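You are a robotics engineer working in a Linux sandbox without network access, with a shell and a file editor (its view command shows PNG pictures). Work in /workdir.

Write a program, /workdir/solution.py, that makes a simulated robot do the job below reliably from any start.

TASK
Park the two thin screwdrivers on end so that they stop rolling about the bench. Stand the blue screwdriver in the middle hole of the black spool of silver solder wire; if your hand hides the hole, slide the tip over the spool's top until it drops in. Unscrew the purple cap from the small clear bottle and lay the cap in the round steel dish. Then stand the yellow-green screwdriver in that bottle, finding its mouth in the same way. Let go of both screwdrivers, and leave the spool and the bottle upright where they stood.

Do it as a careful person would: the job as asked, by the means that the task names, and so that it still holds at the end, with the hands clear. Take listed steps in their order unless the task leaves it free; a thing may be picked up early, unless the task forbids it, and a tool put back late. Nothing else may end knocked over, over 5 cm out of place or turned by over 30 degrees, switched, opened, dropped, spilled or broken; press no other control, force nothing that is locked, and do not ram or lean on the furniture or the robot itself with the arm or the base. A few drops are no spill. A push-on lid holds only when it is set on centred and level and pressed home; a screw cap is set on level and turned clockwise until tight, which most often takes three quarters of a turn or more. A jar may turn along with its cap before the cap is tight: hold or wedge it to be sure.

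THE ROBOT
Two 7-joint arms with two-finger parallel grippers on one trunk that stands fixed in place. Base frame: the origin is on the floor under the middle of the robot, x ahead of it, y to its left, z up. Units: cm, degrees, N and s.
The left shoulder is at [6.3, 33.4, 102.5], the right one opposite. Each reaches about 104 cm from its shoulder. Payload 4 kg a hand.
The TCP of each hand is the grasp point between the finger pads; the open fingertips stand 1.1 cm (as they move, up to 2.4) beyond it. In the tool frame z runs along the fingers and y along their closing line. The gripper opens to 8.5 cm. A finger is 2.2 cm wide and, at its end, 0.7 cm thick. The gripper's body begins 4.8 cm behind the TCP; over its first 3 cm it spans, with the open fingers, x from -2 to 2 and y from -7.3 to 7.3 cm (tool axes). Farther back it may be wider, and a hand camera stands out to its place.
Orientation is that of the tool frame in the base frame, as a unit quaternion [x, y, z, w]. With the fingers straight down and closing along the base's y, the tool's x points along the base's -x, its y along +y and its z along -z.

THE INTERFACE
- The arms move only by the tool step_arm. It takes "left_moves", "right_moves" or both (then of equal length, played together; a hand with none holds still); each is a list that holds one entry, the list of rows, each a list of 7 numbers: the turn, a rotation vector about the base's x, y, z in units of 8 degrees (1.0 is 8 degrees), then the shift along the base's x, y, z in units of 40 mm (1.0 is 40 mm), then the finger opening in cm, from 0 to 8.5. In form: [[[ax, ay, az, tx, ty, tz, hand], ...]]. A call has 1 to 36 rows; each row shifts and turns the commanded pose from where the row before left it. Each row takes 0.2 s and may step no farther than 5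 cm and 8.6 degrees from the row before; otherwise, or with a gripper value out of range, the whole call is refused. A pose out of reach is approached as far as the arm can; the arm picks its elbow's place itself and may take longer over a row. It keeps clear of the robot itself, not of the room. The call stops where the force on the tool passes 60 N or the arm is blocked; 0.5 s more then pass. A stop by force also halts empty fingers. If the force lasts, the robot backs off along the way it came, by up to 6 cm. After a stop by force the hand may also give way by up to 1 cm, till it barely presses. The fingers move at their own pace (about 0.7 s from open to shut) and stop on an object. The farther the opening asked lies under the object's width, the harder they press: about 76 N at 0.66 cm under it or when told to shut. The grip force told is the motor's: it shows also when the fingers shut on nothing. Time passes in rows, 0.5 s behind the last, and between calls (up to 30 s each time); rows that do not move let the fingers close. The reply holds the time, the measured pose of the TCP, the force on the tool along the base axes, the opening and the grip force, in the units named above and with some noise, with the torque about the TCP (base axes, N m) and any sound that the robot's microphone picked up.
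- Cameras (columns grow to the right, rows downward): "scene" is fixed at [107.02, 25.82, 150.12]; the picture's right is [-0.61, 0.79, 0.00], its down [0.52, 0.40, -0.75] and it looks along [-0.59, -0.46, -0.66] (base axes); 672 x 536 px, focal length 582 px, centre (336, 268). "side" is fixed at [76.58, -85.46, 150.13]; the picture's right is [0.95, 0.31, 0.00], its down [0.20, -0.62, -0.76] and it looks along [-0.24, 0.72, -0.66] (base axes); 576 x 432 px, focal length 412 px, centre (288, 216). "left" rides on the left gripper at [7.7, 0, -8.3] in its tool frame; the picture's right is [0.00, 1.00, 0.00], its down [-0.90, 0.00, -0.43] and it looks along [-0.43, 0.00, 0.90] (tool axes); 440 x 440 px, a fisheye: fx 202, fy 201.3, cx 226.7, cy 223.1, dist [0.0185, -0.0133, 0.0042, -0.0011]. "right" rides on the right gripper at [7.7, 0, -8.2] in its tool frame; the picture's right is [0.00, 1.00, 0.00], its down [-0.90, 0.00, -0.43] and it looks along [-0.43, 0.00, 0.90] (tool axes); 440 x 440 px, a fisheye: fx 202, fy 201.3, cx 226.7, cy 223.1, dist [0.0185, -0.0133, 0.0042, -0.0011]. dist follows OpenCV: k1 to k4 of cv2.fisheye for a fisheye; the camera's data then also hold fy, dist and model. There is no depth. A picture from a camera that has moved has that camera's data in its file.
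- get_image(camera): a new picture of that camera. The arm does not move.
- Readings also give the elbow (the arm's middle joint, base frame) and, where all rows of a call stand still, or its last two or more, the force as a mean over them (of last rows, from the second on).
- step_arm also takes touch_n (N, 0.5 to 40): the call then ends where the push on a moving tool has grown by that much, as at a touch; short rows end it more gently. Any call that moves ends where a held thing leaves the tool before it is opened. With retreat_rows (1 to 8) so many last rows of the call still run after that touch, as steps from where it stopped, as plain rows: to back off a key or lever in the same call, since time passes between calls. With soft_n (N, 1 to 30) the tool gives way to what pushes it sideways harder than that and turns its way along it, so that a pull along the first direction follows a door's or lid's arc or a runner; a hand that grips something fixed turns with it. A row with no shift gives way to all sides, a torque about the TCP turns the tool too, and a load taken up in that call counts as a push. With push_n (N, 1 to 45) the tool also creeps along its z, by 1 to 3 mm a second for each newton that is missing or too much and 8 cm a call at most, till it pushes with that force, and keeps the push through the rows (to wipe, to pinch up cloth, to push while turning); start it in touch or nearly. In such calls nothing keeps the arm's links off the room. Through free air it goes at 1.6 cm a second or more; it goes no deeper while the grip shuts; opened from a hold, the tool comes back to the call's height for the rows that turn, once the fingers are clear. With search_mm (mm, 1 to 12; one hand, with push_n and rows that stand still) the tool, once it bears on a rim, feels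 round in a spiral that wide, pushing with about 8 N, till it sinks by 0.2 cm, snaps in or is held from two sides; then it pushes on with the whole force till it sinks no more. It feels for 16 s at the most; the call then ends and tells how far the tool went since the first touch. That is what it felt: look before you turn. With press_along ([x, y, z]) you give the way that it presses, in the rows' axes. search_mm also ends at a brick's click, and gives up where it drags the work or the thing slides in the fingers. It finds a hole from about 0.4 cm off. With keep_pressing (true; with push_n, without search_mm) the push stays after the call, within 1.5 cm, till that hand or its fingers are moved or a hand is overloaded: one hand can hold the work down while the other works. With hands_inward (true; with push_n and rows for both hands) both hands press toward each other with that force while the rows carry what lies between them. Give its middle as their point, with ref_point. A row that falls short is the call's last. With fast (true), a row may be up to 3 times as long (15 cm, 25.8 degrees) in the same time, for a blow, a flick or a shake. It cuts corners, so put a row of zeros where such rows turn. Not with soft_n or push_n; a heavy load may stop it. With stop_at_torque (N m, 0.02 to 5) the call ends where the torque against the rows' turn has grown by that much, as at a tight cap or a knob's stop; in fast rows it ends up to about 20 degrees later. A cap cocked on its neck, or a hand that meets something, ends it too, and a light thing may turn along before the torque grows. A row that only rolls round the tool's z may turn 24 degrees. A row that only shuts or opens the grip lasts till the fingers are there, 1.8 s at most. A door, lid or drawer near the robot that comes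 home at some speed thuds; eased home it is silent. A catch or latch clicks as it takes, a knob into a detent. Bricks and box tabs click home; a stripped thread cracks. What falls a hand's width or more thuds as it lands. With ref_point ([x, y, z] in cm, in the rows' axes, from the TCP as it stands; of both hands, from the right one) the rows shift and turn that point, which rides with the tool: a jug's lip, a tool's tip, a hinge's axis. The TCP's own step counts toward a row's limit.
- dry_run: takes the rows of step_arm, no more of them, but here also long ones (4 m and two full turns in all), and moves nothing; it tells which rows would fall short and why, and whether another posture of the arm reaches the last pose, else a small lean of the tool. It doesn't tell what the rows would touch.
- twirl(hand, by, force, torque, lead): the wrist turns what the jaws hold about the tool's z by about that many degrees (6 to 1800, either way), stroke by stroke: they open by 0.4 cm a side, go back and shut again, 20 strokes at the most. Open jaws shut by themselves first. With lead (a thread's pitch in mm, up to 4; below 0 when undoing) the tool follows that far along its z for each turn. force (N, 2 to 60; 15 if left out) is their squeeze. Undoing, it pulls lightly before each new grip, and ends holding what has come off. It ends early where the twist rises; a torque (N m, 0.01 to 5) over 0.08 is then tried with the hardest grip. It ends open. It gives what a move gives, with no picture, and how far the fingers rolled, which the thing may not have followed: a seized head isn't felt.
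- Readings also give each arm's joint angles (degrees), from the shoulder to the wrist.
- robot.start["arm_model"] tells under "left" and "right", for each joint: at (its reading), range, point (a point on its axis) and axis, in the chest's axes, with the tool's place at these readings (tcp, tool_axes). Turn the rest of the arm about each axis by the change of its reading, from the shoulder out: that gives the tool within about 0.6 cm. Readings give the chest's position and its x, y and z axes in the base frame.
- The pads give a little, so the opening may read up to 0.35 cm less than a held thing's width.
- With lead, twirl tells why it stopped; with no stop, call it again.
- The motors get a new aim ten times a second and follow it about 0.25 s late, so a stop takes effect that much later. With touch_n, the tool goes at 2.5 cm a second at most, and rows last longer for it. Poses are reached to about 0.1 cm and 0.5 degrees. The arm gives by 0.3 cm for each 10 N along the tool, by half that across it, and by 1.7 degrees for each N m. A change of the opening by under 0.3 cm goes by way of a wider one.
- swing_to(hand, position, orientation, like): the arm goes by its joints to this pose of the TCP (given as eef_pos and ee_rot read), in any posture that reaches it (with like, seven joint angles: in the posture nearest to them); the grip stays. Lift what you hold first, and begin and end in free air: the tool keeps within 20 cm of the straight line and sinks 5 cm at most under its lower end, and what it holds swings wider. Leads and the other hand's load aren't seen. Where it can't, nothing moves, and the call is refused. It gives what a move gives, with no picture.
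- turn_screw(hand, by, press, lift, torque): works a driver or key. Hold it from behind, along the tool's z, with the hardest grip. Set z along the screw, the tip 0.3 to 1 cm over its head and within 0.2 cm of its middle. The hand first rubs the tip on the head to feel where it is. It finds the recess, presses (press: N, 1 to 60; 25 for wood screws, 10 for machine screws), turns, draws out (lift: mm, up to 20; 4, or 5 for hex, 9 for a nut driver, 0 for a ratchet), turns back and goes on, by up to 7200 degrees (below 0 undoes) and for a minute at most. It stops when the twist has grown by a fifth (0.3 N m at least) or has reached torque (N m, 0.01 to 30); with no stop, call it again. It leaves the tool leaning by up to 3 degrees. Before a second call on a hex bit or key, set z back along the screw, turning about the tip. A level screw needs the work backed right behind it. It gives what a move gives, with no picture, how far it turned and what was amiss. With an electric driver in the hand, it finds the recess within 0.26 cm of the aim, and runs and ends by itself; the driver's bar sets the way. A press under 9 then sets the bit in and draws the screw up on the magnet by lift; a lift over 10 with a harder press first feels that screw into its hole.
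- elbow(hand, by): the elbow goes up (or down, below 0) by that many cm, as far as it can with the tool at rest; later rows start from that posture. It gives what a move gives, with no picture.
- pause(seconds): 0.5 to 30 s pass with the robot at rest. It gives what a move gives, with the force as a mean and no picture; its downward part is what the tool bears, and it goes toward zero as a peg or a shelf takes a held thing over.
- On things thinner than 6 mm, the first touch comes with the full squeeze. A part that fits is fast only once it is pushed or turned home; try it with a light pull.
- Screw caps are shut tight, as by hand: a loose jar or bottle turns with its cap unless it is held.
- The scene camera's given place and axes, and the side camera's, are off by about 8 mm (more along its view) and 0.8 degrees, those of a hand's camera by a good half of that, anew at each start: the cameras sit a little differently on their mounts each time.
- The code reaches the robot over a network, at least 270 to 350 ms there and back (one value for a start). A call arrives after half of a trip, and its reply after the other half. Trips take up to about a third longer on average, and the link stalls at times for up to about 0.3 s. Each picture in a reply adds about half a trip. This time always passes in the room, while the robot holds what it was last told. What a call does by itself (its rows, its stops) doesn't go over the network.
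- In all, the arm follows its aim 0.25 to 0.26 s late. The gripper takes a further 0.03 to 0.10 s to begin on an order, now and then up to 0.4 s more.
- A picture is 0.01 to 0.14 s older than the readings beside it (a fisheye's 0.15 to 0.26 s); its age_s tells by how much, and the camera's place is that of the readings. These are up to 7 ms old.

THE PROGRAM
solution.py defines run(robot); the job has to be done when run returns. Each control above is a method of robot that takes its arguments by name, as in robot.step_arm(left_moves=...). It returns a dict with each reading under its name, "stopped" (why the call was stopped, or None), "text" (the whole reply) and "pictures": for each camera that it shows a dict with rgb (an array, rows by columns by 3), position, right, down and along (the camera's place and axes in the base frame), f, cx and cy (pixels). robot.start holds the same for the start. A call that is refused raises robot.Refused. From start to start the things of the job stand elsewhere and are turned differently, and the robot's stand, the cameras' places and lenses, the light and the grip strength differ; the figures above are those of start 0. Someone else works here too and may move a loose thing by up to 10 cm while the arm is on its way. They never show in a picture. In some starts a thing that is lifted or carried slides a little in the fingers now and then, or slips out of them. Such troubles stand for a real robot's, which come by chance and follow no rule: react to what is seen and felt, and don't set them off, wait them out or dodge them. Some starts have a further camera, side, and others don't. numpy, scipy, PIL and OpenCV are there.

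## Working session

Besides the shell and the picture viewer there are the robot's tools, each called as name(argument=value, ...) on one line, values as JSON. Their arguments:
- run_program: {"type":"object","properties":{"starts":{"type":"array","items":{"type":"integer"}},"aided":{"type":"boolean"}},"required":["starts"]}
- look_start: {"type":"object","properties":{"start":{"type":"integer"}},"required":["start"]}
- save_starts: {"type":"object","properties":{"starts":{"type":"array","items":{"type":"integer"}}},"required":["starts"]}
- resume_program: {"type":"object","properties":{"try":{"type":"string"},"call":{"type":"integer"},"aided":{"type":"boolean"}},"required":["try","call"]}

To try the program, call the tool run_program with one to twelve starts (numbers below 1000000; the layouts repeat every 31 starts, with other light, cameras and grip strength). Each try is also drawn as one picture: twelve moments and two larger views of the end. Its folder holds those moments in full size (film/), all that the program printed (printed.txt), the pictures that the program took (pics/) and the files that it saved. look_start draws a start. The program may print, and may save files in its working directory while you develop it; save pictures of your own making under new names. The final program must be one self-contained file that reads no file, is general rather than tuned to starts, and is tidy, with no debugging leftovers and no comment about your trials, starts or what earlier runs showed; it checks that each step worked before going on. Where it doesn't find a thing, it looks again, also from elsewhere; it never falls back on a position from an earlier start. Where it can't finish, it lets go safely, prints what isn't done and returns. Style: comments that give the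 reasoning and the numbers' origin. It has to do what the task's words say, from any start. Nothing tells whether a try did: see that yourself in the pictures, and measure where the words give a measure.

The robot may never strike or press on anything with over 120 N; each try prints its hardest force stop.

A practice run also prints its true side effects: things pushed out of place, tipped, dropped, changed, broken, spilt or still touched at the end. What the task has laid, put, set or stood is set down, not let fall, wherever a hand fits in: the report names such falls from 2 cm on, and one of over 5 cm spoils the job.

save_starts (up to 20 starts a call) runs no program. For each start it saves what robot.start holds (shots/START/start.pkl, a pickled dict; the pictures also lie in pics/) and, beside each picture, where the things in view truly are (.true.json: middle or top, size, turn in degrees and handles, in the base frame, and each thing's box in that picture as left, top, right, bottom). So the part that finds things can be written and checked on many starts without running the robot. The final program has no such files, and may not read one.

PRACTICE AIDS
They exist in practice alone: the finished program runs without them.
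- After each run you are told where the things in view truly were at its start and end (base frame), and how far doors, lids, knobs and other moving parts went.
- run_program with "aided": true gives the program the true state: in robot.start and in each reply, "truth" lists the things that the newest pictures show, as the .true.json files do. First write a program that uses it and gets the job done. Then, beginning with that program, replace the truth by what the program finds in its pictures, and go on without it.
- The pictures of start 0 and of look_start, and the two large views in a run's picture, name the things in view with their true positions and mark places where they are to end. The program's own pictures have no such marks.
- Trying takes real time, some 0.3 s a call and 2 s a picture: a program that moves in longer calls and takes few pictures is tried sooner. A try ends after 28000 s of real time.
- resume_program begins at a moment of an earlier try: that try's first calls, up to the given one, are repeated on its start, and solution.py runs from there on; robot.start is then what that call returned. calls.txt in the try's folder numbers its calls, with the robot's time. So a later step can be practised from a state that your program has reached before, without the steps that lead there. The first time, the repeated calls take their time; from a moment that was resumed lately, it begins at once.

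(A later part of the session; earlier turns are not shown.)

```bash
cd /workdir && cat src/30_camera.py src/40_see.py
```

```text
# ----------------------------------------------------------------------------------------- cameras

class View:
    """One picture with its camera.

    `errors` holds each camera's mounting error once it is known. `gap` is the opening of the camera's
    own hand, and `balls` cover the parts of the robot that may stand in the picture.
    """

    def __init__(self, name, picture, errors, gap, balls):
        self.name, self.errors, self.cues = name, errors, {}
        self.rgb = np.asarray(picture["rgb"])[..., :3].astype(np.float32)
        self.given_origin = np.array(picture["position"], float)
        axes = np.column_stack([picture["right"], picture["down"], picture["along"]])
        self.given_axes = Rotation.from_matrix(axes).as_matrix()
        self.focal = np.array([picture["f"], picture.get("fy", picture["f"])], float)
        self.centre = np.array([picture["cx"], picture["cy"]], float)
        self.fisheye = picture.get("model") == "fisheye"
        self.dist = np.array(picture.get("dist", np.zeros(4)), float)
        self.free = self._free_sight(gap, balls)

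    def frame(self, error=None):
        """The camera's place and axes, corrected by a shift (cm) and a turn (degrees) in its own axes."""
        error = self.errors.get(self.name, np.zeros(6)) if error is None else error
        return self.given_origin + self.given_axes @ error[:3], self.given_axes @ turned(error[3:])

    @property
    def origin(self):
        return self.frame()[0]

    def _bend(self, theta):
        k, t2 = self.dist, theta * theta
        return 1 + t2 * (k[0] + t2 * (k[1] + t2 * (k[2] + t2 * k[3])))

    def _pixels(self, local):
        if self.fisheye:
            r = np.hypot(local[..., 0], local[..., 1]) + 1e-9
            theta = np.minimum(np.arctan2(r, local[..., 2]), 1.5)
            scale = theta * self._bend(theta) / r
        else:
            scale = 1 / np.maximum(local[..., 2], 1e-3)
        return self.centre + self.focal * local[..., :2] * scale[..., None]

    def project(self, points):
        origin, axes = self.frame()
        return self._pixels((points - origin) @ axes)

    def local_rays(self, pixels):
        xy = (pixels - self.centre) / self.focal
        if not self.fisheye:
            return unit(np.concatenate([xy, np.ones_like(xy[..., :1])], -1))
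        bent = norm(xy)[..., None] + 1e-9
        theta = bent
        for _ in range(5):
            theta = bent / self._bend(theta)
        return np.concatenate([xy / bent * np.sin(theta), np.cos(theta)], -1)

    def pixel_size(self, points):
        return norm(points - self.origin) / self.focal[0]

    def _free_sight(self, gap, balls):
        """How far each pixel sees before it meets the robot; zero where it shows nothing of use."""
        free = np.zeros(self.rgb.shape[:2], np.float32)
        free[2:-2, 2:-2] = np.inf
        origin, axes = self.frame()
        local = (balls[0] - origin) @ axes
        for k in np.argsort(-norm(local)):
            if local[k, 2] > balls[1][k] / 2:
                outline = self._pixels(local[k] + balls[1][k] * CIRCLE[:, :2] @ square_to(local[k]))
                cv2.fillConvexPoly(free, np.clip(outline, -9999, 9999).astype(np.int32), float(norm(local[k])))
        if self.name in HANDS:
            rows, cols = np.indices(free.shape)
            free[np.hypot(cols - self.centre[0], rows - self.centre[1]) > 1.08 * self.focal[0]] = 0  # image circle
            free[rows > self.centre[1] + 0.7 * self.focal[1]] = 0  # the gripper's body
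            for box in gripper_boxes(gap):
                outline = self.project(self.given_origin + (box - CAMERA_IN_TOOL) @ CAMERA_AXES_IN_TOOL @ self.given_axes.T)
                cv2.fillConvexPoly(free, cv2.convexHull(outline.astype(np.int32)), 0)
        return free

    def sample(self, points, image=None):
        """Values of an image (or the colours) at a 2-D array of points, and whether each is in sight."""
        uv = self.project(points).astype(np.float32)
        values = cv2.remap(self.rgb if image is None else image, uv, None, cv2.INTER_LINEAR)
        return values, cv2.remap(self.free, uv, None, cv2.INTER_NEAREST) > norm(points - self.origin)

    def read_colours(self, bench):
        """Work out how much each pixel looks like each material, from 0 to 1.

        The wood serves as the grey card against colour cast and exposure. The cues rise evenly from
        wood or grey to the full colour, since thin things blend with what lies behind them.
        """
        colours, seen = self.sample(level_grid(WORK_X, WORK_Y, bench, 2.0))
        wood = colours[seen & is_wood(colours)]
        gains = WOOD / np.median(wood, 0) if len(wood) > 30 else 1.0
        r, g, b = np.moveaxis(blur(self.rgb * gains, 0.7), -1, 0)
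        total = r + g + b + 40  # the offset keeps the grain of dark pixels from counting as colour
        cues = {"blue": np.interp((b - np.maximum(r, g)) / total, (-0.17, -0.02, 0.06), (0, 0.35, 1)),
                "green": ((g - (r + b) / 2) / total + 0.017) / 0.06,
                "purple": np.minimum(0.4 * r + 0.6 * b - g, 1.5 * (r - g)) / total / 0.08,
                "grey": (0.18 - (r - b) / total) / 0.14,
                "light": np.log((g + 15) / 15) / 3.2}
        self.cues = {name: np.clip(cue, 0, 1).astype(np.float32) for name, cue in cues.items()}
        return self


WOOD = np.array([160.0, 117.0, 88.0])  # the bench's median colour in a well exposed picture
CIRCLE = rot_z(np.arange(0, 360, 15))[..., 0]


def square_to(direction):
    """Two unit vectors square to a direction and to each other."""
    first = unit(np.cross(direction, [1e-3, 2e-3, 1.0]))
    return np.stack([first, np.cross(unit(direction), first)], -2)


def level_grid(x_range, y_range, z, step):
    """Points of a level plane; rows run along x and columns along y."""
    x, y = np.meshgrid(np.arange(*x_range, step), np.arange(*y_range, step), indexing="ij")
    return np.stack([x, y, np.full_like(x, z)], -1)


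def meet_height(origin, rays, z):
    return origin + rays * ((z - origin[..., 2]) / rays[..., 2])[..., None]


def blur(image, sigma):
    return cv2.GaussianBlur(image.astype(np.float32), (0, 0), sigma)


def peak_offset(before, at, after):
    """Where a parabola through three samples peaks, in samples from the middle one."""
    return 0.5 * (before - after) / np.minimum(before - 2 * at + after, -1e-9)


def is_wood(colours):
    """The bench is a warm brown: red well above blue, green between them."""
    r, g, b = np.moveaxis(colours, -1, 0)
    return (r > 1.3 * b) & (r > 1.08 * g) & (g > b) & (r > 45)


def grain_matches(views, z, search, step=0.15, half=14):
    """Find the same patches of wood grain in pairs of views, both laid flat on the plane at height z.

    Returns the two views' indices and the two rays in their cameras' axes for each match.
    """
    grid = level_grid(WORK_X, WORK_Y, z, step)
    span = int(search / step)
    flats = []
    for view in views:
        colours, seen = view.sample(grid)
        sight = grid - view.origin
        # A pixel's footprint grows with distance and slant; beyond 0.45 cm the grain is gone.
        sharp = norm(sight) ** 2 / np.abs(sight[..., 2]) / view.focal[0] < 0.45
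        grey = np.log(colours.sum(-1) + 30)
        good = cv2.erode((seen & sharp & is_wood(blur(colours, 1.5))).astype(np.uint8),
                         np.ones((2 * half + 1,) * 2, np.uint8))
        flats.append((blur(grey, 1.0) - blur(grey, 4.0), good > 0))
    edge = half + span
    spots = np.zeros(grid.shape[:2], bool)
    spots[edge:-edge:half + 4, edge:-edge:half + 4] = True
    first, second, rays_a, rays_b = [], [], [], []
    for a, b in itertools.combinations(range(len(views)), 2):
        shared = np.argwhere(spots & flats[a][1] & flats[b][1])
        pairs = []
        for i, j in shared[::max(1, len(shared) // 70)]:
            patch = flats[a][0][i - half:i + half + 1, j - half:j + half + 1]
            area = flats[b][0][i - edge:i + edge + 1, j - edge:j + edge + 1]
            fit = cv2.matchTemplate(area, patch, cv2.TM_CCOEFF_NORMED)
            u, v = np.unravel_index(fit.argmax(), fit.shape)
            if fit[u, v] > 0.6 and 0 < u < 2 * span and 0 < v < 2 * span:
                shift = [u - span + peak_offset(*fit[u - 1:u + 2, v]),
                         v - span + peak_offset(*fit[u, v - 1:v + 2]), 0]
                pairs.append((grid[i, j], grid[i, j] + step * np.array(shift)))
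        if pairs:
            pairs = np.array(pairs)
            first += [a] * len(pairs)
            second += [b] * len(pairs)
            rays_a += list(views[a].local_rays(views[a].project(pairs[:, 0])))
            rays_b += list(views[b].local_rays(views[b].project(pairs[:, 1])))
    return np.array(first, int), np.array(second, int), np.array(rays_a), np.array(rays_b)


def rough_height(views):
    """The bench's height to about 2 cm: of the usual heights, the one at which most of the grain matches."""
    return float(max(np.arange(64, 93, 2), key=lambda z: len(grain_matches(views, z, 2.5)[0])))


def calibrate(views, errors, z):
    """Fit each camera's mounting error and the bench's height so that all views agree on the grain.

    The hands' poses are exact, so views from differently turned hands pin the errors down.
    Fills `errors`; returns the height and the median disagreement that is left, both in cm.
    """
    names = sorted({view.name for view in views})
    # The data sheet's errors: 0.8 cm and 0.8 degrees for fixed cameras, a good half on a hand.
    spread = np.repeat([0.5 if name in HANDS else 0.9 for name in names], 6)
    x = np.append(np.concatenate([errors.get(name, np.zeros(6)) for name in names]), z)
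    for search, tolerance in ((4.0, 0.3), (0.8, 0.05)):
        first, second, rays_a, rays_b = grain_matches(views, x[-1], search)
        if len(first) < 50:
            raise Setback("too little of the bench is in sight to calibrate the cameras")

        def disagreement(x):
            frames = [view.frame(x[:-1].reshape(-1, 6)[names.index(view.name)]) for view in views]
            origins, axes = (np.array(part) for part in zip(*frames))
            a, b = (meet_height(origins[k], np.einsum("nij,nj->ni", axes[k], rays), x[-1])
                    for k, rays in ((first, rays_a), (second, rays_b)))
            return (a - b)[:, :2]

        def residuals(x):
            return np.concatenate([disagreement(x).ravel(), 0.03 * x[:-1] / spread])

        x = least_squares(residuals, x, loss="soft_l1", f_scale=tolerance, max_nfev=20).x
        x = least_squares(residuals, x, loss="cauchy", f_scale=tolerance, max_nfev=20).x
        errors.update(zip(names, x[:-1].reshape(-1, 6)))
    return float(x[-1]), float(np.median(norm(disagreement(x))))



# ---------------------------------------------------------------------------------- finding things
# A thing is found by its outline: pairs of points just inside and just outside of it, between which a
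# colour cue has to drop. An outline function lists such pairs for many trial places at once, and the
# place with the most contrast over all views wins. A score of 1 is full contrast all round.

# `share` is a group's part in the score, and `full` the drop of the cue that counts as full contrast.
Edges = namedtuple("Edges", "cue inside outside share full", defaults=(1.0,))
# A stray line or edge follows about a quarter of an outline. Where there is no other reason to
# expect the thing, twice that is asked for.
FOUND, CLEARLY = 0.3, 0.48


def contrast(views, outline, places):
    """The score of each trial place. Near views count most; a mostly hidden outline counts less."""
    total = weight = in_sight = 0.0
    for view in views:
        for edges in outline(places, view):
            inside, outside = np.broadcast_arrays(edges.inside, edges.outside)
            inside, outside = (points.reshape(len(places), -1, 3) for points in (inside, outside))
            (high, seen_in), (low, seen_out) = (view.sample(at, view.cues[edges.cue]) for at in (inside, outside))
            seen = (seen_in & seen_out) * edges.share / seen_in.shape[1]
            sharpness = 1 / (view.pixel_size(inside[:, 0]) ** 2 + 0.1 ** 2)
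            total += sharpness * (seen * np.clip((high - low) / edges.full, -1, 1)).sum(1)
            weight += sharpness * seen.sum(1)
            in_sight += seen.sum(1)
    return total / (weight + 1e-9) * np.minimum(in_sight / 0.6, 1)


def best_fit(views, outline, trials, steps, pull=0.0):
    """Climb from the best few trial places in steps that shrink to a sixteenth: (score, place).

    `pull` is the cost of each step away from zero; it settles what the views leave open.
    """
    def score(places):
        return contrast(views, outline, places) - pull * norm(places / steps)

    if not len(trials):
        return 0.0, None
    scores = np.concatenate([score(trials[k:k + 2000]) for k in range(0, len(trials), 2000)])
    moves = combinations(*[(0, -step, step) for step in steps]).T
    best = (-np.inf, None)
    for place in trials[np.argsort(-scores)[:3]]:
        for scale in (1, 1, 0.5, 0.5, 0.25, 0.25, 0.125, 0.0625):
            near = score(place + scale * moves)
            place = place + scale * moves[near.argmax()]
        if near.max() > best[0]:
            best = (float(near.max()), place)
    return best


def circle_edges(cue, centres, view, radius, sign, share, full=1.0):
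    """A level circle with the cue high inside it (sign 1) or outside it (-1), at two widths of blur."""
    reach = sign * (np.array([1.0, 1.8]) * view.pixel_size(centres)[:, None] + [0.03, 0.04 * radius])
    inside, outside = (centres[:, None, None] + r[..., None, None] * CIRCLE for r in (radius - reach, radius + reach))
    return Edges(cue, inside, outside, share, full)


def spool_outline(feet, view):
    """The pale ring on the spool's top: five times as bright as the black hub, nearly twice as the wood."""
    top = feet + SPOOL_HEIGHT * UP
    return [circle_edges("light", top, view, SPOOL_RING_INSIDE, -1, 0.7, 0.5),
            circle_edges("light", top, view, SPOOL_RADIUS, 1, 0.3, 0.18)]


def dish_outline(feet, view):
    """The rim: bare steel within it; without it the wood, seen straight or mirrored in the wall."""
    return [circle_edges("grey", feet + DISH_HEIGHT * UP, view, DISH_RADIUS, 1, 1.0, 0.8)]


def collar_outline(feet, view):
    """The open bottle is all but invisible, apart from its thin purple collar."""
    middle = (feet + COLLAR_HEIGHT * UP)[:, None]
    reach = 0.2 + 2 * view.pixel_size(middle)[..., None]
    return [Edges("purple", middle + COLLAR_RADIUS * CIRCLE, middle + (COLLAR_RADIUS + side * reach) * CIRCLE, 0.5, 0.7)
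            for side in (-1, 1)]


def purple_drum(middles, view, height):
    """The silhouette of an upright purple cylinder as wide as the cap."""
    outward = CIRCLE[:, :2] @ square_to(middles - view.origin)
    # The soft sign spreads some points along the straight sides.
    rim = middles[:, None] + CAP_RADIUS * unit(outward * [1, 1, 0]) + np.tanh(6 * outward * UP) * height / 2
    reach = view.pixel_size(middles)[:, None, None] * outward
    return [Edges("purple", rim - k * reach, rim + k * reach, 0.5) for k in (1.3, 3.0)]


def capped_outline(feet, view):
    """On the bottle, the cap and the collar below it make one purple drum."""
    height = CAP_TOP - COLLAR_HEIGHT
    return purple_drum(feet + (CAP_TOP - height / 2) * UP, view, height)


def cap_outline(feet, view):
    return purple_drum(feet + CAP_HEIGHT / 2 * UP, view, CAP_HEIGHT)


def rod_outline(driver, rods, view):
    """A screwdriver: the sides and ends of its coloured handle, its steel shaft, and its dark part."""
    def along(distances):
        return rods.butt[:, None, None] + np.asarray(distances, float)[:, None] * rods.axis[:, None, None]

    first, last = driver.colour_span
    middle = rods.butt + rods.axis * last / 2
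    aside = unit(np.cross(rods.axis, middle - view.origin))[:, None, None] * np.array([-1, 1])[:, None, None]
    blurred = (1.2 * view.pixel_size(middle) + 0.03)[:, None, None, None]
    handle = along(np.linspace(first + 0.6, last - 0.6, 11))
    shaft = along(np.linspace(last + 0.8, driver.length - 0.3, 4))
    insets = np.array([0.2, 0.5, 0.9])
    full = np.clip(driver.radius / (2.2 * view.pixel_size(middle)), 0.55, 1)[:, None]  # under 4.4 px wide it pales
    edges = [Edges(driver.colour, handle + aside * np.maximum(driver.radius - k * blurred, 0),
                   handle + aside * (driver.radius + k * blurred), 0.26, full) for k in (1.0, 2.5)]
    edges += [Edges(driver.colour, along(end + sign * insets), along(end - sign * insets), 0.13, full)
              for end, sign in ((first, 1), (last, -1))]
    dark = along(np.linspace(0.25, 0.75, 5) * driver.dark_end)
    return edges + [Edges("grey", shaft, shaft + aside * (0.2 + 2 * blurred), 0.1, 0.4),
                    Edges("light", dark + aside * (driver.radius + 2 * blurred), dark, 0.12, 0.2)]


def spots_with(views, cue, least, z, step, near):
    """The places (x, y) on a level plane where some view shows a cue: all over the bench, or `near` a point."""
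    ranges = (WORK_X, WORK_Y) if near is None else [(at - NEARBY, at + NEARBY) for at in near[:2]]
    grid = level_grid(*ranges, z, step)
    marks = [view.sample(grid, view.cues[cue]) for view in views]
    return grid[..., :2], np.any([seen & (values > least) for values, seen in marks], 0)


NEARBY = 13.0  # a thing may have been moved by 10 cm since it was last seen

# How to find each round thing: its outline, and the cue, radius and height of its most telling circle.
ROUND_THINGS = {"spool": (spool_outline, "grey", SPOOL_RADIUS - 0.45, SPOOL_HEIGHT),
                "dish": (dish_outline, "grey", DISH_RADIUS - 0.8, DISH_HEIGHT),
                "capped bottle": (capped_outline, "purple", CAP_RADIUS - 0.6, CAP_TOP - CAP_HEIGHT / 2),
                "open bottle": (collar_outline, "purple", COLLAR_RADIUS, COLLAR_HEIGHT),
                "cap": (cap_outline, "purple", CAP_RADIUS - 0.6, CAP_HEIGHT / 2)}


def find_round(name, views, bench, near=None):
    """A round thing that stands on the bench: (score, the middle of its foot)."""
    outline, cue, radius, height = ROUND_THINGS[name]
    step = 0.3 + 0.05 * radius
    spots, marked = spots_with(views, cue, 0.3, bench.z + height, step, near)
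    cells = int(radius / step) + 1
    ring = np.abs(np.hypot(*np.mgrid[-cells:cells + 1, -cells:cells + 1]) - radius / step) < 0.6
    likely = cv2.filter2D(marked.astype(np.float32), -1, ring / ring.sum()) > 0.3
    score, xy = best_fit(views, lambda xy, view: outline(at_height(xy, bench.z), view),
                         spots[likely & bench.holds(spots)], (step / 2, step / 2))
    return score, None if xy is None else at_height(xy, bench.z)


def find_lying(driver, views, bench, near=None):
    """A screwdriver that lies on the bench: (score, rod)."""
    def rods(places):
        axes = level(places[..., 2])
        return Rod(at_height(places, bench.z + driver.radius) - np.mean(driver.colour_span) * axes, axes)

    def outline(places, view):
        return rod_outline(driver, rods(places), view)

    step, trials = 0.35, []
    spots, marked = spots_with(views, driver.colour, 0.42, bench.z + driver.radius, step, near)
    x, y = np.mgrid[-10:11, -10:11]
    for angle in range(0, 180, 10):
        dx, dy, _ = level(angle)
        line = (np.abs(x * dy - y * dx) < 0.6) & (np.hypot(x, y) <= 10)
        # A thin line of colour: on the line, and not 1.5 cm to either side of it.
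        beside = (np.abs(np.abs(x * dy - y * dx) - 1.5 / step) < 0.6) & (np.hypot(x, y) <= 10)
        ridge = cv2.filter2D(marked.astype(np.float32), -1, line / line.sum() - beside / beside.sum())
        trials += [(*spot, angle) for spot in spots[(ridge > max(0.3, ridge.max() - 0.4)) & bench.holds(spots)]]
    score, place = best_fit(views, outline, np.array(trials), (0.2, 0.2, 3.0))
    if place is None:
        return score, None
    score, place = best_fit(views, outline, np.array([place, place + [0, 0, 180]]), (0.2, 0.2, 2.0))
    return score, rods(place)


def find_held(driver, views, pose, held):
    """A screwdriver in the hand: (score, rod in tool axes).

    Flat pads leave it three ways to slide: along itself, across, and turning about the grip.
    """
    grip = held.butt + driver.grip_at * held.axis
    across = np.cross(held.axis, [0, 1, 0])

    def rods(places):
        axes = rot_y(places[..., 2]) @ held.axis
        return Rod(grip + places[..., 1:2] * across + (places[..., :1] - driver.grip_at) * axes, axes)

    def outline(places, view):
        butts, axes = rods(places)
        return rod_outline(driver, Rod(pose.points(butts), axes @ pose.r.T), view)

    trials = combinations(np.arange(-3, 3.1, 0.5), (-0.4, 0, 0.4), np.arange(-45, 46, 3)).T
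    score, place = best_fit(views, outline, trials, (0.25, 0.15, 1.5), pull=0.004)
    return score, rods(place)


def find_standing(driver, views, foot):
    """A screwdriver with its tip on its holder's floor and passing through the hole: (score, rod)."""
    holder = driver.holder

    def rods(places):
        tips = foot + at_height(places[..., :2], HOLDER_FLOOR[holder])
        axes = unit(tips - foot - at_height(places[..., 2:4], HOLDER_HEIGHT[holder]))
        lift = np.clip(places[..., 4:], 0, 0.8)  # a leaning tip may ride up the wall
        return Rod(tips - (driver.length + lift) * axes, axes)

    def disc(radius):
        return np.vstack([[0, 0], 0.5 * radius * CIRCLE[::3, :2], radius * CIRCLE[:, :2]])

    trials = [(*tip, *top, 0.2) for tip in disc(HOLDER_INSIDE[holder]) for top in disc(HOLDER_BORE[holder])]
    score, place = best_fit(views, lambda places, view: rod_outline(driver, rods(places), view),
                            np.array(trials), (0.15, 0.15, 0.1, 0.1, 0.2))
    return score, rods(place)


class Bench:
    """The bench's height and its outline: the hull of the largest stretch of wood at that height."""

    STEP = 0.5

    def __init__(self, views, z):
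        self.z = z
        self.grid = level_grid(WORK_X, WORK_Y, z, self.STEP)
        wood = cv2.morphologyEx(self._wood(views), cv2.MORPH_OPEN, np.ones((9, 9), np.uint8))
        outlines, _ = cv2.findContours(wood, cv2.RETR_EXTERNAL, cv2.CHAIN_APPROX_SIMPLE)
        top = cv2.fillConvexPoly(np.zeros_like(wood), cv2.convexHull(max(outlines, key=cv2.contourArea)), 1)
        self.inset = self._depth(top) - self._depth(1 - top)

    def _wood(self, views):
        """Where most of the views that see a spot show wood there."""
        votes = sum(seen * np.sign(0.35 - grey) for grey, seen in (v.sample(self.grid, v.cues["grey"]) for v in views))
        return (votes > 0).astype(np.uint8)

    def _depth(self, mask):
        return cv2.distanceTransform(mask, cv2.DIST_L2, 5) * self.STEP

    def _lookup(self, chart, points):
        cells = np.round((points[..., :2] - self.grid[0, 0, :2]) / self.STEP).astype(int)
        return chart[tuple(np.moveaxis(np.clip(cells, 0, np.array(chart.shape) - 1), -1, 0))]

    def holds(self, points, margin=-1.0):
        """Whether points lie over the bench, `margin` inside its edge."""
        return self._lookup(self.inset, points) > margin

    def bare_spots(self, views, driver, rod):
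        """A test for places to lay a screwdriver at: bare wood, or where it lies now, well inside the edge."""
        wood = self._wood(views)
        wood[Room(self.z, {driver: rod}).distance(self.grid) < 1.5] = 1
        chart = np.minimum(self._depth(wood) - 2.0, self.inset - 5.0)
        return lambda points: self._lookup(chart, points) > 0
```

```bash
cd /workdir && cat dev/trace.py dev/lib.py dev/show.py dev/sub.py dev/build.sh; ls runs
```

```text
# ---- development only
import pickle as _pk, time as _tm, builtins as _bi, traceback as _tb
np.set_printoptions(precision=2,suppress=True,linewidth=170)
class Tracer:
    def __init__(s,robot):
        s.r=robot; s.start=robot.start; s.Refused=robot.Refused; s.n=0; s.truth={}; s.pics=[]; s.last=robot.start; s.f=open('trace.txt','w'); s.tag='start'; s.h_='left'; s.note(robot.start)
        for c,p in robot.start.get('pictures',{}).items(): s.keep(c,p)
    def note(s,r):
        for t in r.get('truth',[]) or []:
            if t['name'] not in('blue screwdriver','green screwdriver','lid','solder spool','small clear bottle','steel parts dish'): continue
            o=s.truth.get(t['name'])
            if o and 'centre' in t and 'centre' in o and norm(np.array(o['centre'])-t['centre'])>0.25 and (t['foot_top_z'][0]<78.7): s.log('    TRUTH',t['name'],o['centre'],'->',t['centre'],t.get('yaw'),t.get('tilt'))
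            s.truth[t['name']]=t
    def keep(s,c,p):
        p=dict(p); p['rgb']=cv2.imencode('.png',p['rgb'])[1]
        s.pics.append(dict(n=s.n,cam=c,pic=p,tag=s.tag,truth=dict(s.truth),state={k:v for k,v in s.last.items() if k not in('pictures','truth')}))
    def log(s,*a): _bi.print(f'[{s.n}]',*a,file=s.f,flush=True)
    def save(s): _pk.dump(s.pics,open('pics.pkl','wb'))
    def __getattr__(s,name):
        def call(**k):
            try: r=getattr(s.r,name)(**k)
            except s.r.Refused as e:
                s.n+=1; s.log(name,'REFUSED',e); raise
            s.n+=1; s.note(r)
            if name=='get_image': s.keep(k['camera'],r['pictures'][k['camera']])
            elif name=='dry_run':
                if 'every row' not in r['text']: s.log('  dry',r['text'][:250])
            else:
                s.last=r; h=k.get('hand') or ('left' if 'left_moves' in k else 'right' if 'right_moves' in k else s.h_); s.h_=h
                ex=[l for l in r['text'].split('\n') if not l.startswith(('left_','right_','time','chest')) and 'joints allow' not in l]
                F=max(norm(np.array(r[x+'_ft_force'])) for x in HANDS)
                s.log(' ',name[:5],h[0],len(k[h+'_moves'][0]) if h+'_moves' in k else '',k.get('touch_n',''),'t',r['time'],r[h+'_eef_pos'],'F',r.get(h+'_mean force',r[h+'_ft_force']),'g',r[h+'_finger_gap'],'q',[round(x) for x in r[h+'_joint angles']],f'BIGF {F:.0f}' if F>9 else '',' | '.join(ex).replace('; the commanded pose now lies on the row\'s line, as far along as the tool got','')[:230])
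            return r
        return call
def _fmt(x):
    if isinstance(x,Driver): return x.colour
    if isinstance(x,Pose): return f'P{x.p}z{x.r[...,2]}'
    if isinstance(x,(tuple,list)): return '('+' '.join(_fmt(y) for y in x[:8])+')'
    if isinstance(x,View): return x.name[:2]
    if isinstance(x,(float,np.floating)): return f'{x:.2f}'
    return str(x) if isinstance(x,(str,int,bool,np.bool_,np.ndarray,type(None))) else '.'
def _wrap(owner,name,tag=False,args=True):
    f=owner[name] if isinstance(owner,dict) else getattr(owner,name)
    def g(*a,**k):
        if tag: old=TR.tag; TR.tag=name; TR.log('>>',name,_fmt(a[1:]) if args else '')
        t=_tm.process_time()
        try: r=f(*a,**k)
        finally:
            if tag: TR.tag=old
        if name=='look': TR.log('  pics',len(TR.pics)-len(r),_fmt(r),TR.tag)
        elif name=='find': TR.log('   find',_fmt(a[1]),'near' if len(a)>3 and a[3] is not None else 'all',_fmt(r))
        elif not tag: TR.log('  ',name,_fmt(r[:1] if isinstance(r,list) else r),'%.1fs'%(_tm.process_time()-t))
        return r
    owner.__setitem__(name,g) if isinstance(owner,dict) else setattr(owner,name,g)
for _n in ('pick','lay_down','insert','take_stance','lower','slide_in','let_go','uncap','unscrew','fetch_cap','lay_in_dish'): _wrap(Job,_n,True,False)
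for _n in ('get_ready','survey','close_look'): _wrap(Scene,_n,True,False)
for _n in ('look','find','watch','go'): _wrap(Scene,_n)
for _n in ('calibrate','rough_height','find_held','plan_uncapping','plan_relay','plan_direct','plan_cap_pick'): _wrap(globals(),_n)
def print(*a): TR.log('PRINT',*a); _bi.print(*a) if not str(a[0]).startswith('Next') else None
_run=run; _init=Body.__init__
def _binit(s,r): _init(s,r); globals()['BODY']=s
Body.__init__=_binit
def run(robot):
    global TR; TR=Tracer(robot)
    try: _run(TR)
    except Exception: TR.log('CRASH',_tb.format_exc()); raise
    finally: TR.save(); _pk.dump(BODY.camera_errors,open('err.pkl','wb')); _bi.print('calls',TR.n,'pics',len(TR.pics),'cpu %.0f'%_tm.process_time())
import glob,json,pickle,time
for _f in sorted(glob.glob('/workdir/src/*.py')): exec(compile(open(_f).read(),_f,'exec'))
np.set_printoptions(precision=2,suppress=True,linewidth=170)
def truth_things(th):
    T={}
    for n,D in(('blue screwdriver',BLUE),('green screwdriver',GREEN)):
        ax=level(th[n]['yaw']-90); T[D]=Rod(np.array(th[n]['centre'])-ax*D.length/2,ax)
    for n,k in(('solder spool','spool'),('small clear bottle','bottle'),('steel parts dish','dish')): T[k]=at_height(th[n]['centre'],78)
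    return T
def load_start(s):
    d=pickle.load(open(f'/workdir/shots/{s}/start.pkl','rb')); th={}
    for c in d['pictures']:
        for t in json.load(open(f'/workdir/shots/{s}/pics/000_{c}.true.json'))['things']: th[t['name']]=t
    return d,truth_things(th)
import os
def load_run(name):
    f=glob.glob(f'/workdir/runs/{int(name.split(".")[0]):03d}_start{name.split(".")[1]}')[0]
    P=pickle.load(open(f+'/pics.pkl','rb'))
    for p in P:
        if p['pic']['rgb'].ndim<3: p['pic']['rgb']=cv2.imdecode(p['pic']['rgb'],1)
    return f,P
_M=pickle.load(open('/workdir/shots/0/start.pkl','rb')); ARMS={h:Arm(_M['arm_model'][h],np.array(_M['chest position'])) for h in HANDS}
def pose_of(st,h): return Pose(np.array(st[h+'_eef_pos'],float),Rotation.from_quat(st[h+'_ee_rot']).as_matrix())
def mkview(p,err,z=78.0):
    st=p['state']; B=[ARMS[h].balls(pose_of(st,h),np.clip(st[h+'_finger_gap'],0,8.5),None,np.array(st[h+'_elbow'])) for h in HANDS if h!=p['cam']]
    return View(p['cam'],p['pic'],err,np.clip(st.get(p['cam']+'_finger_gap',8.5),0,8.5),[np.concatenate(x) for x in zip(*B)]).read_colours(z)
import sys,pickle,glob,numpy as np,cv2
# show.py out cols size run:idx|tag[/cam] ...
out,cols,size=sys.argv[1],int(sys.argv[2]),int(sys.argv[3]); ims=[]; C={}
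for a in sys.argv[4:]:
    r,sel=a.split(':')
    if r not in C: C[r]=pickle.load(open(glob.glob(f'/workdir/runs/{int(r.split(".")[0]):03d}_start'+(r.split('.')[1] if '.' in r else '*')+'/pics.pkl')[0],'rb'))
    for s in sel.split(','):
        for i,p in enumerate(C[r]):
            if s in(str(i),p['tag'],p['tag']+'/'+p['cam']):
                im=p['pic']['rgb']; im=im if im.ndim==3 else cv2.imdecode(im,1); k=size/im.shape[1]; im=cv2.resize(im,None,fx=k,fy=k,interpolation=cv2.INTER_CUBIC)
                o=np.zeros((size,size,3),np.uint8); o[:im.shape[0]]=im[:size,:size]; cv2.putText(o,f"{r}:{i} {p['cam']} {p['tag']}",(2,12),0,.45,(255,255,0)); ims.append(o)
while len(ims)%cols: ims.append(ims[0]*0)
cv2.imwrite(out,np.vstack([np.hstack(ims[i:i+cols]) for i in range(0,len(ims),cols)])[...,::-1])
def sub(p,*pairs):
    p='/workdir/'+p; s=open(p).read()
    for a,b in pairs:
        assert s.count(a)==1,(p,s.count(a),a); s=s.replace(a,b)
    open(p,'w').write(s)
def cut(p,a,b,new):
    p='/workdir/'+p; s=open(p).read(); i=s.index(a); j=s.index(b,i+1) if b else len(s)
    open(p,'w').write(s[:i]+new+s[j:])
cd /workdir && cat src/*.py dev/trace.py $@ > solution.py && python3 - <<'P'
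import ast,builtins,symtable
src=open('solution.py').read(); g={}; exec(compile(src,'s','exec'),g)
def walk(t):
    for s in t.get_symbols():
        if s.is_global() and s.is_referenced() and s.get_name() not in g and not hasattr(builtins,s.get_name()) and s.get_name() not in('TR','BODY'): print('UNDEFINED',s.get_name(),'in',t.get_name())
    for c in t.get_children(): walk(c)
walk(symtable.symtable(src,'s','exec'))
P
002_start0
003_start0
004_start0
005_start0
006_start1
006_start2
006_start3
006_start4
006_start5
006_start7
007_start32
007_start33
007_start36
```

```bash
cd /workdir && grep -n -A22 ">> pick" runs/007_start32/trace.txt | cut -c1-260 | head -90
```

```text
23:[32] >> pick 
24-[34]   step_ l 15  t 66.9 [66.77, -17.03, 94.25] F [-0.2, 0.5, -1.4] g 3.21 q [24, 64, -28, 30, 3, 69, 49]  
25-[34]    go True 0.0s
26-[38]   pics 18 (le ri sc si) pick
27-[38]    find spool near (0.88 [ 82.21 -10.59  78.  ] False)
28-[38]    find bottle near (0.86 [ 81.61 -25.06  78.  ] True)
29-[38]    find dish near (0.70 [ 82.59 -46.75  78.  ] False)
30-[38]    find blue near (0.79 ([ 66.68 -15.41  78.52] [ 0.13 -0.99  0.  ]) False)
31-[38]    find green near (0.79 ([ 68.07 -13.86  78.4 ] [0.52 0.85 0.  ]) False)
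32-[40]   step_ l 3  t 71.9 [67.1, -17.08, 86.15] F [0.2, 0.5, 1.1] g 3.21 q [23, 67, -28, 39, 2, 57, 52]  
33-[40]    go True 0.0s
34-[44]   pics 22 (le ri sc si) pick
35-[44]    find spool near (0.86 [ 82.14 -10.57  78.  ] False)
36-[44]    find bottle near (0.84 [ 81.53 -25.    78.  ] True)
37-[44]    find dish near (0.67 [ 82.55 -46.69  78.  ] False)
38-[44]    find blue near (0.75 ([ 66.7  -15.41  78.52] [ 0.13 -0.99  0.  ]) False)
39-[44]    find green near (0.77 ([ 68.09 -13.83  78.4 ] [0.52 0.86 0.  ]) False)
40-[45]     TRUTH blue screwdriver [67.4, -21.1, 78.5] -> [72.2, -27.8, 78.5] 12.0 1
41-[45]   step_ l 3  t 76.3 [66.9, -16.97, 82.99] F [0.5, 0.0, 0.1] g 3.21 q [22, 68, -28, 42, 2, 53, 52]  
42-[46]   step_ l 4 4.0 t 78.1 [66.92, -17.12, 81.24] F [-0.3, 1.0, -0.6] g 3.21 q [23, 70, -28, 41, 3, 52, 52]  
43-[47]   step_ l 17 2.5 t 82.0 [66.87, -17.15, 80.56] F [0.2, -0.1, 1.1] g 3.21 q [23, 70, -28, 42, 3, 51, 53]  stopped in row 15 (left hand): the force on the tool changed by as much as was asked
44-[48]   step_ l 2  t 83.2 [66.95, -17.11, 80.75] F [0.4, -0.5, 0.5] g 3.21 q [22, 70, -28, 43, 3, 50, 53]  
45-[49]   step_ l 1  t 84.5 [66.96, -17.11, 80.74] F [0.12, -0.04, -0.08] g 1.59 q [22, 70, -28, 43, 3, 50, 53]  
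--
61:[59] >> pick 
62-[61]   step_ r 13  t 102.3 [71.5, -23.87, 94.46] F [0.0, 0.4, 0.1] g 3.2 q [24, 57, 25, 38, 0, 87, -88]  
63-[61]    go True 0.0s
64-[65]   pics 30 (le ri sc si) pick
65-[65]    find spool near (0.85 [ 82.22 -10.58  78.  ] False)
66-[65]    find bottle near (0.85 [ 81.63 -25.02  78.  ] True)
67-[65]    find dish near (0.71 [ 82.58 -46.7   78.  ] False)
68-[65]    find blue near (0.75 ([ 71.09 -22.1   78.52] [ 0.21 -0.98  0.  ]) False)
69-[65]    find green near (0.81 ([ 67.99 -13.87  78.4 ] [0.53 0.85 0.  ]) False)
70-[67]   step_ r 3  t 107.3 [71.36, -24.03, 85.74] F [0.4, 0.2, 0.2] g 3.2 q [26, 60, 24, 49, -1, 73, -90]  
71-[67]    go True 0.0s
72-[71]   pics 34 (le ri sc si) pick
73-[71]    find spool near (0.85 [ 82.22 -10.58  78.  ] False)
74-[71]    find bottle near (0.86 [ 81.6  -25.01  78.  ] True)
75-[71]    find dish near (0.68 [ 82.44 -46.58  78.  ] False)
76-[71]    find blue near (0.74 ([ 71.1  -22.09  78.52] [ 0.21 -0.98  0.  ]) False)
77-[71]    find green near (0.79 ([ 67.94 -13.91  78.4 ] [0.53 0.85 0.  ]) False)
78-[72]   step_ r 3  t 111.9 [71.66, -23.84, 83.15] F [0.3, -0.3, 0.3] g 3.2 q [26, 62, 24, 50, -1, 71, -91]  
79-[73]   step_ r 4 4.0 t 113.5 [71.46, -23.96, 81.32] F [-0.4, 0.9, 0.4] g 3.2 q [26, 63, 24, 52, -1, 69, -91]  
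80-[74]   step_ r 18 2.5 t 117.5 [71.48, -23.93, 80.57] F [0.6, 0.4, 0.6] g 3.2 q [26, 64, 24, 51, -1, 69, -91]  stopped in row 16 (right hand): the force on the tool changed by as much as was asked
81-[75]   step_ r 2  t 118.9 [71.47, -23.96, 80.76] F [-0.1, -0.3, -0.4] g 3.2 q [26, 63, 24, 52, -1, 68, -92]  
82-[76]   step_ r 1  t 120.2 [71.48, -23.96, 80.76] F [0.13, -0.15, -0.12] g 1.58 q [26, 63, 24, 52, -1, 68, -92]  
83-[77]   step_ r 1  t 121.6 [71.48, -23.96, 80.76] F [-0.12, 0.08, -0.12] g 1.0 q [26, 63, 24, 52, -1, 68, -92]  
--
318:[277] >> pick 
319-[279]   step_ r 18  t 481.2 [68.72, -12.71, 94.48] F [-0.8, -0.6, 0.1] g 3.21 q [22, 48, 19, 53, -22, 74, -127]  
320-[279]    go True 0.1s
321-[283]   pics 86 (le ri sc si) pick
322-[283]    find spool near (0.75 [ 82.22 -10.58  78.  ] False)
323-[283]    find bottle near (0.69 [ 81.78 -24.91  78.  ] False)
324-[283]    find dish near (0.69 [ 82.67 -46.9   78.  ] False)
325-[283]    find green near (0.79 ([ 68.08 -13.78  78.4 ] [0.52 0.86 0.  ]) False)
326-[283]    find blue near (0.68 ([ 86.62 -14.08  87.69] [-0.46  0.36 -0.81]) True)
327-[283]    find cap near (0.80 [ 82.83 -46.86  78.  ] False)
328-[285]   step_ r 3  t 486.7 [68.75, -12.68, 85.7] F [0.0, 0.2, -0.1] g 3.21 q [22, 52, 18, 62, -24, 62, -123]  
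329-[285]    go True 0.0s
330-[289]   pics 90 (le ri sc si) pick
331-[289]    find spool near (0.77 [ 82.22 -10.59  78.  ] False)
332-[289]    find bottle near (0.62 [ 81.68 -24.95  78.  ] False)
333-[289]    find dish near (0.69 [ 82.67 -46.9   78.  ] False)
334-[289]    find green near (0.79 ([ 68.1  -13.74  78.4 ] [0.52 0.85 0.  ]) False)
335-[289]    find blue near (0.63 ([ 86.6  -14.13  87.66] [-0.46  0.36 -0.81]) True)
336-[289]    find cap near (0.80 [ 82.83 -46.86  78.  ] False)
337-[290]   step_ r 3  t 491.6 [68.77, -12.56, 83.11] F [-0.5, 0.6, -0.2] g 3.21 q [22, 54, 17, 63, -24, 59, -122]  
338-[291]   step_ r 4 4.0 t 493.3 [68.84, -12.6, 81.17] F [0.7, 0.3, 0.9] g 3.21 q [22, 56, 17, 64, -25, 57, -122]  
339-[292]   step_ r 17 2.5 t 496.9 [68.79, -12.58, 80.47] F [0.1, -0.1, 0.1] g 3.21 q [22, 56, 17, 64, -25, 56, -122]  stopped in row 14 (right hand): the force on the tool changed by as much as was asked
340-[293]   step_ r 2  t 498.2 [68.87, -12.54, 80.69] F [0.1, 0.7, -0.3] g 3.21 q [22, 56, 16, 65, -25, 56, -121]  
```

```bash
cd /workdir && grep -n -A26 ">> pick" runs/007_start33/trace.txt | cut -c1-260 | sed -n 28,90p
```

```text
--
72:[70] >> pick 
73-[72]   step_ l 14  t 116.5 [63.92, -8.73, 94.44] F [-0.4, 0.8, 0.0] g 3.17 q [33, 66, 7, 15, -16, 96, -112]  
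74-[72]    go True 0.0s
75-[76]   pics 34 (le ri sc si) pick
76-[76]    find spool near (0.88 [71.63 18.84 78.  ] False)
77-[76]    find bottle near (0.79 [ 73.5  -19.61  78.  ] True)
78-[76]    find dish near (0.70 [ 68.07 -39.33  78.  ] False)
79-[76]    find green near (0.63 ([54.85  1.33 78.4 ] [ 0.99 -0.14  0.  ]) False)
80-[76]    find blue near (0.80 ([64.24 -6.96 78.52] [-0.17 -0.98  0.  ]) False)
81-[78]   step_ l 3  t 121.3 [64.02, -9.09, 85.9] F [0.6, -0.5, 0.1] g 3.17 q [34, 65, 6, 32, -15, 80, -108]  
82-[78]    go True 0.0s
83-[82]   pics 38 (le ri sc si) pick
84-[82]    find spool near (0.88 [71.63 18.84 78.  ] False)
85-[82]    find bottle near (0.80 [ 73.49 -19.61  78.  ] True)
86-[82]    find dish near (0.70 [ 68.07 -39.33  78.  ] False)
87-[82]    find green near (0.61 ([54.94  1.26 78.4 ] [ 0.99 -0.13  0.  ]) False)
88-[82]    find blue near (0.78 ([64.26 -6.89 78.52] [-0.17 -0.98  0.  ]) False)
89-[83]   step_ l 3  t 125.7 [63.87, -8.42, 83.0] F [0.5, 0.3, -1.0] g 3.17 q [33, 65, 6, 37, -16, 74, -107]  
90-[84]   step_ l 4 4.0 t 127.3 [63.91, -8.75, 81.04] F [-0.5, -0.1, -0.9] g 3.17 q [33, 67, 6, 37, -16, 74, -107]  
91-[85]   step_ l 15 2.5 t 130.6 [63.89, -8.68, 80.51] F [-0.7, -0.1, -0.4] g 3.17 q [33, 67, 6, 37, -16, 73, -106]  stopped in row 12 (left hand): the force on the tool changed by as much as was asked
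92-[86]   step_ l 2  t 131.8 [63.93, -8.7, 80.64] F [-0.2, 0.6, -0.2] g 3.17 q [33, 67, 6, 37, -16, 73, -107]  
93-[87]   step_ l 1  t 133.1 [63.94, -8.71, 80.66] F [0.15, -0.15, 0.08] g 1.7 q [33, 67, 6, 37, -16, 73, -107]  
94-[88]   step_ l 1  t 134.5 [63.94, -8.71, 80.66] F [0.18, -0.15, -0.17] g 1.01 q [33, 67, 6, 37, -16, 73, -107]  
95-[89]   step_ l 5  t 136.4 [64.03, -8.69, 83.76] F [0.2, 0.2, -1.0] g 1.01 q [33, 66, 6, 34, -16, 77, -108]  
96-[89] >> insert 
97-[89] >> take_stance 
98-[91]   step_ l 19  t 141.5 [70.16, 17.19, 92.64] F [0.8, 0.1, -0.5] g 1.01 q [64, 72, 49, 75, 42, 55, -121]  
--
234:[206] >> pick 
235-[208]   step_ r 21  t 339.4 [56.3, 0.86, 94.51] F [-0.7, -0.4, -0.1] g 3.21 q [20, 44, -36, 68, 34, 70, 114]  
236-[208]    go True 0.1s
237-[212]   pics 74 (le ri sc si) pick
238-[212]    find spool near (0.75 [71.66 18.84 78.  ] False)
239-[212]    find bottle near (0.64 [ 73.56 -19.59  78.  ] False)
240-[212]    find dish near (0.68 [ 68.09 -39.29  78.  ] False)
241-[212]    find green near (0.69 ([55.01  1.36 78.4 ] [ 0.99 -0.14  0.  ]) False)
242-[212]    find blue near (0.67 ([75.4  20.58 88.2 ] [-0.42 -0.18 -0.89]) True)
243-[212]    find cap near (0.68 [ 67.9  -39.54  78.  ] False)
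244-[214]   step_ r 3  t 344.4 [56.34, 1.26, 85.5] F [0.0, 0.1, 0.8] g 3.21 q [21, 50, -32, 74, 38, 60, 110]  
245-[214]    go True 0.0s
246-[218]   pics 78 (le ri sc si) pick
247-[218]    find spool near (0.77 [71.66 18.84 78.  ] False)
248-[218]    find bottle near (0.64 [ 73.56 -19.57  78.  ] False)
249-[218]    find dish near (0.67 [ 68.09 -39.29  78.  ] False)
250-[218]    find green near (0.71 ([55.16  1.28 78.4 ] [ 0.99 -0.14  0.  ]) False)
251-[218]    find blue near (0.67 ([75.41 20.6  88.28] [-0.42 -0.18 -0.89]) True)
252-[218]    find cap near (0.57 [ 67.9  -39.54  78.  ] False)
253-[219]     TRUTH green screwdriver [61.8, 0.4, 78.4] -> [67.4, -4.6, 78.4] 84.0 0
254-[219]   step_ r 3  t 349.4 [56.52, 1.12, 83.06] F [0.2, -0.4, 0.0] g 3.21 q [22, 52, -32, 76, 39, 57, 109]  
255-[220]   step_ r 4 4.0 t 351.0 [56.49, 1.1, 81.28] F [0.2, -0.7, -0.9] g 3.21 q [22, 53, -31, 76, 40, 55, 108]  
256-[221]   step_ r 18 2.5 t 355.1 [56.52, 1.17, 80.48] F [0.3, -0.8, 0.1] g 3.21 q [22, 54, -31, 76, 40, 54, 108]  stopped in row 16 (right hand): the force on the tool changed by as much as was asked
257-[222]   step_ r 2  t 356.4 [56.47, 0.95, 80.68] F [0.4, -0.5, -0.7] g 3.21 q [22, 53, -31, 77, 40, 54, 108]  
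258-[223]   step_ r 1  t 357.6 [56.48, 0.95, 80.69] F [-0.1, -0.2, 0.02] g 1.42 q [21, 53, -31, 77, 40, 53, 108]  
259-[224]   step_ r 1  t 358.9 [56.48, 0.95, 80.69] F [0.14, -0.1, 0.01] g 0.01 q [21, 53, -31, 77, 40, 53, 108]  
260-[225]   step_ r 1  t 360.3 [56.48, 0.95, 80.69] F [0.03, -0.38, 0.05] g 3.21 q [21, 53, -31, 77, 40, 53, 108]  
--
275:[233] >> pick 
276-[235]   step_ r 21  t 378.4 [61.59, -3.78, 94.4] F [0.1, -0.7, -0.6] g 3.17 q [15, 46, -35, 63, 33, 71, 125]  
277-[235]    go True 0.1s
278-[239]   pics 86 (le ri sc si) pick
279-[239]    find spool near (0.75 [71.67 18.85 78.  ] False)
280-[239]    find bottle near (0.64 [ 73.57 -19.58  78.  ] False)
```

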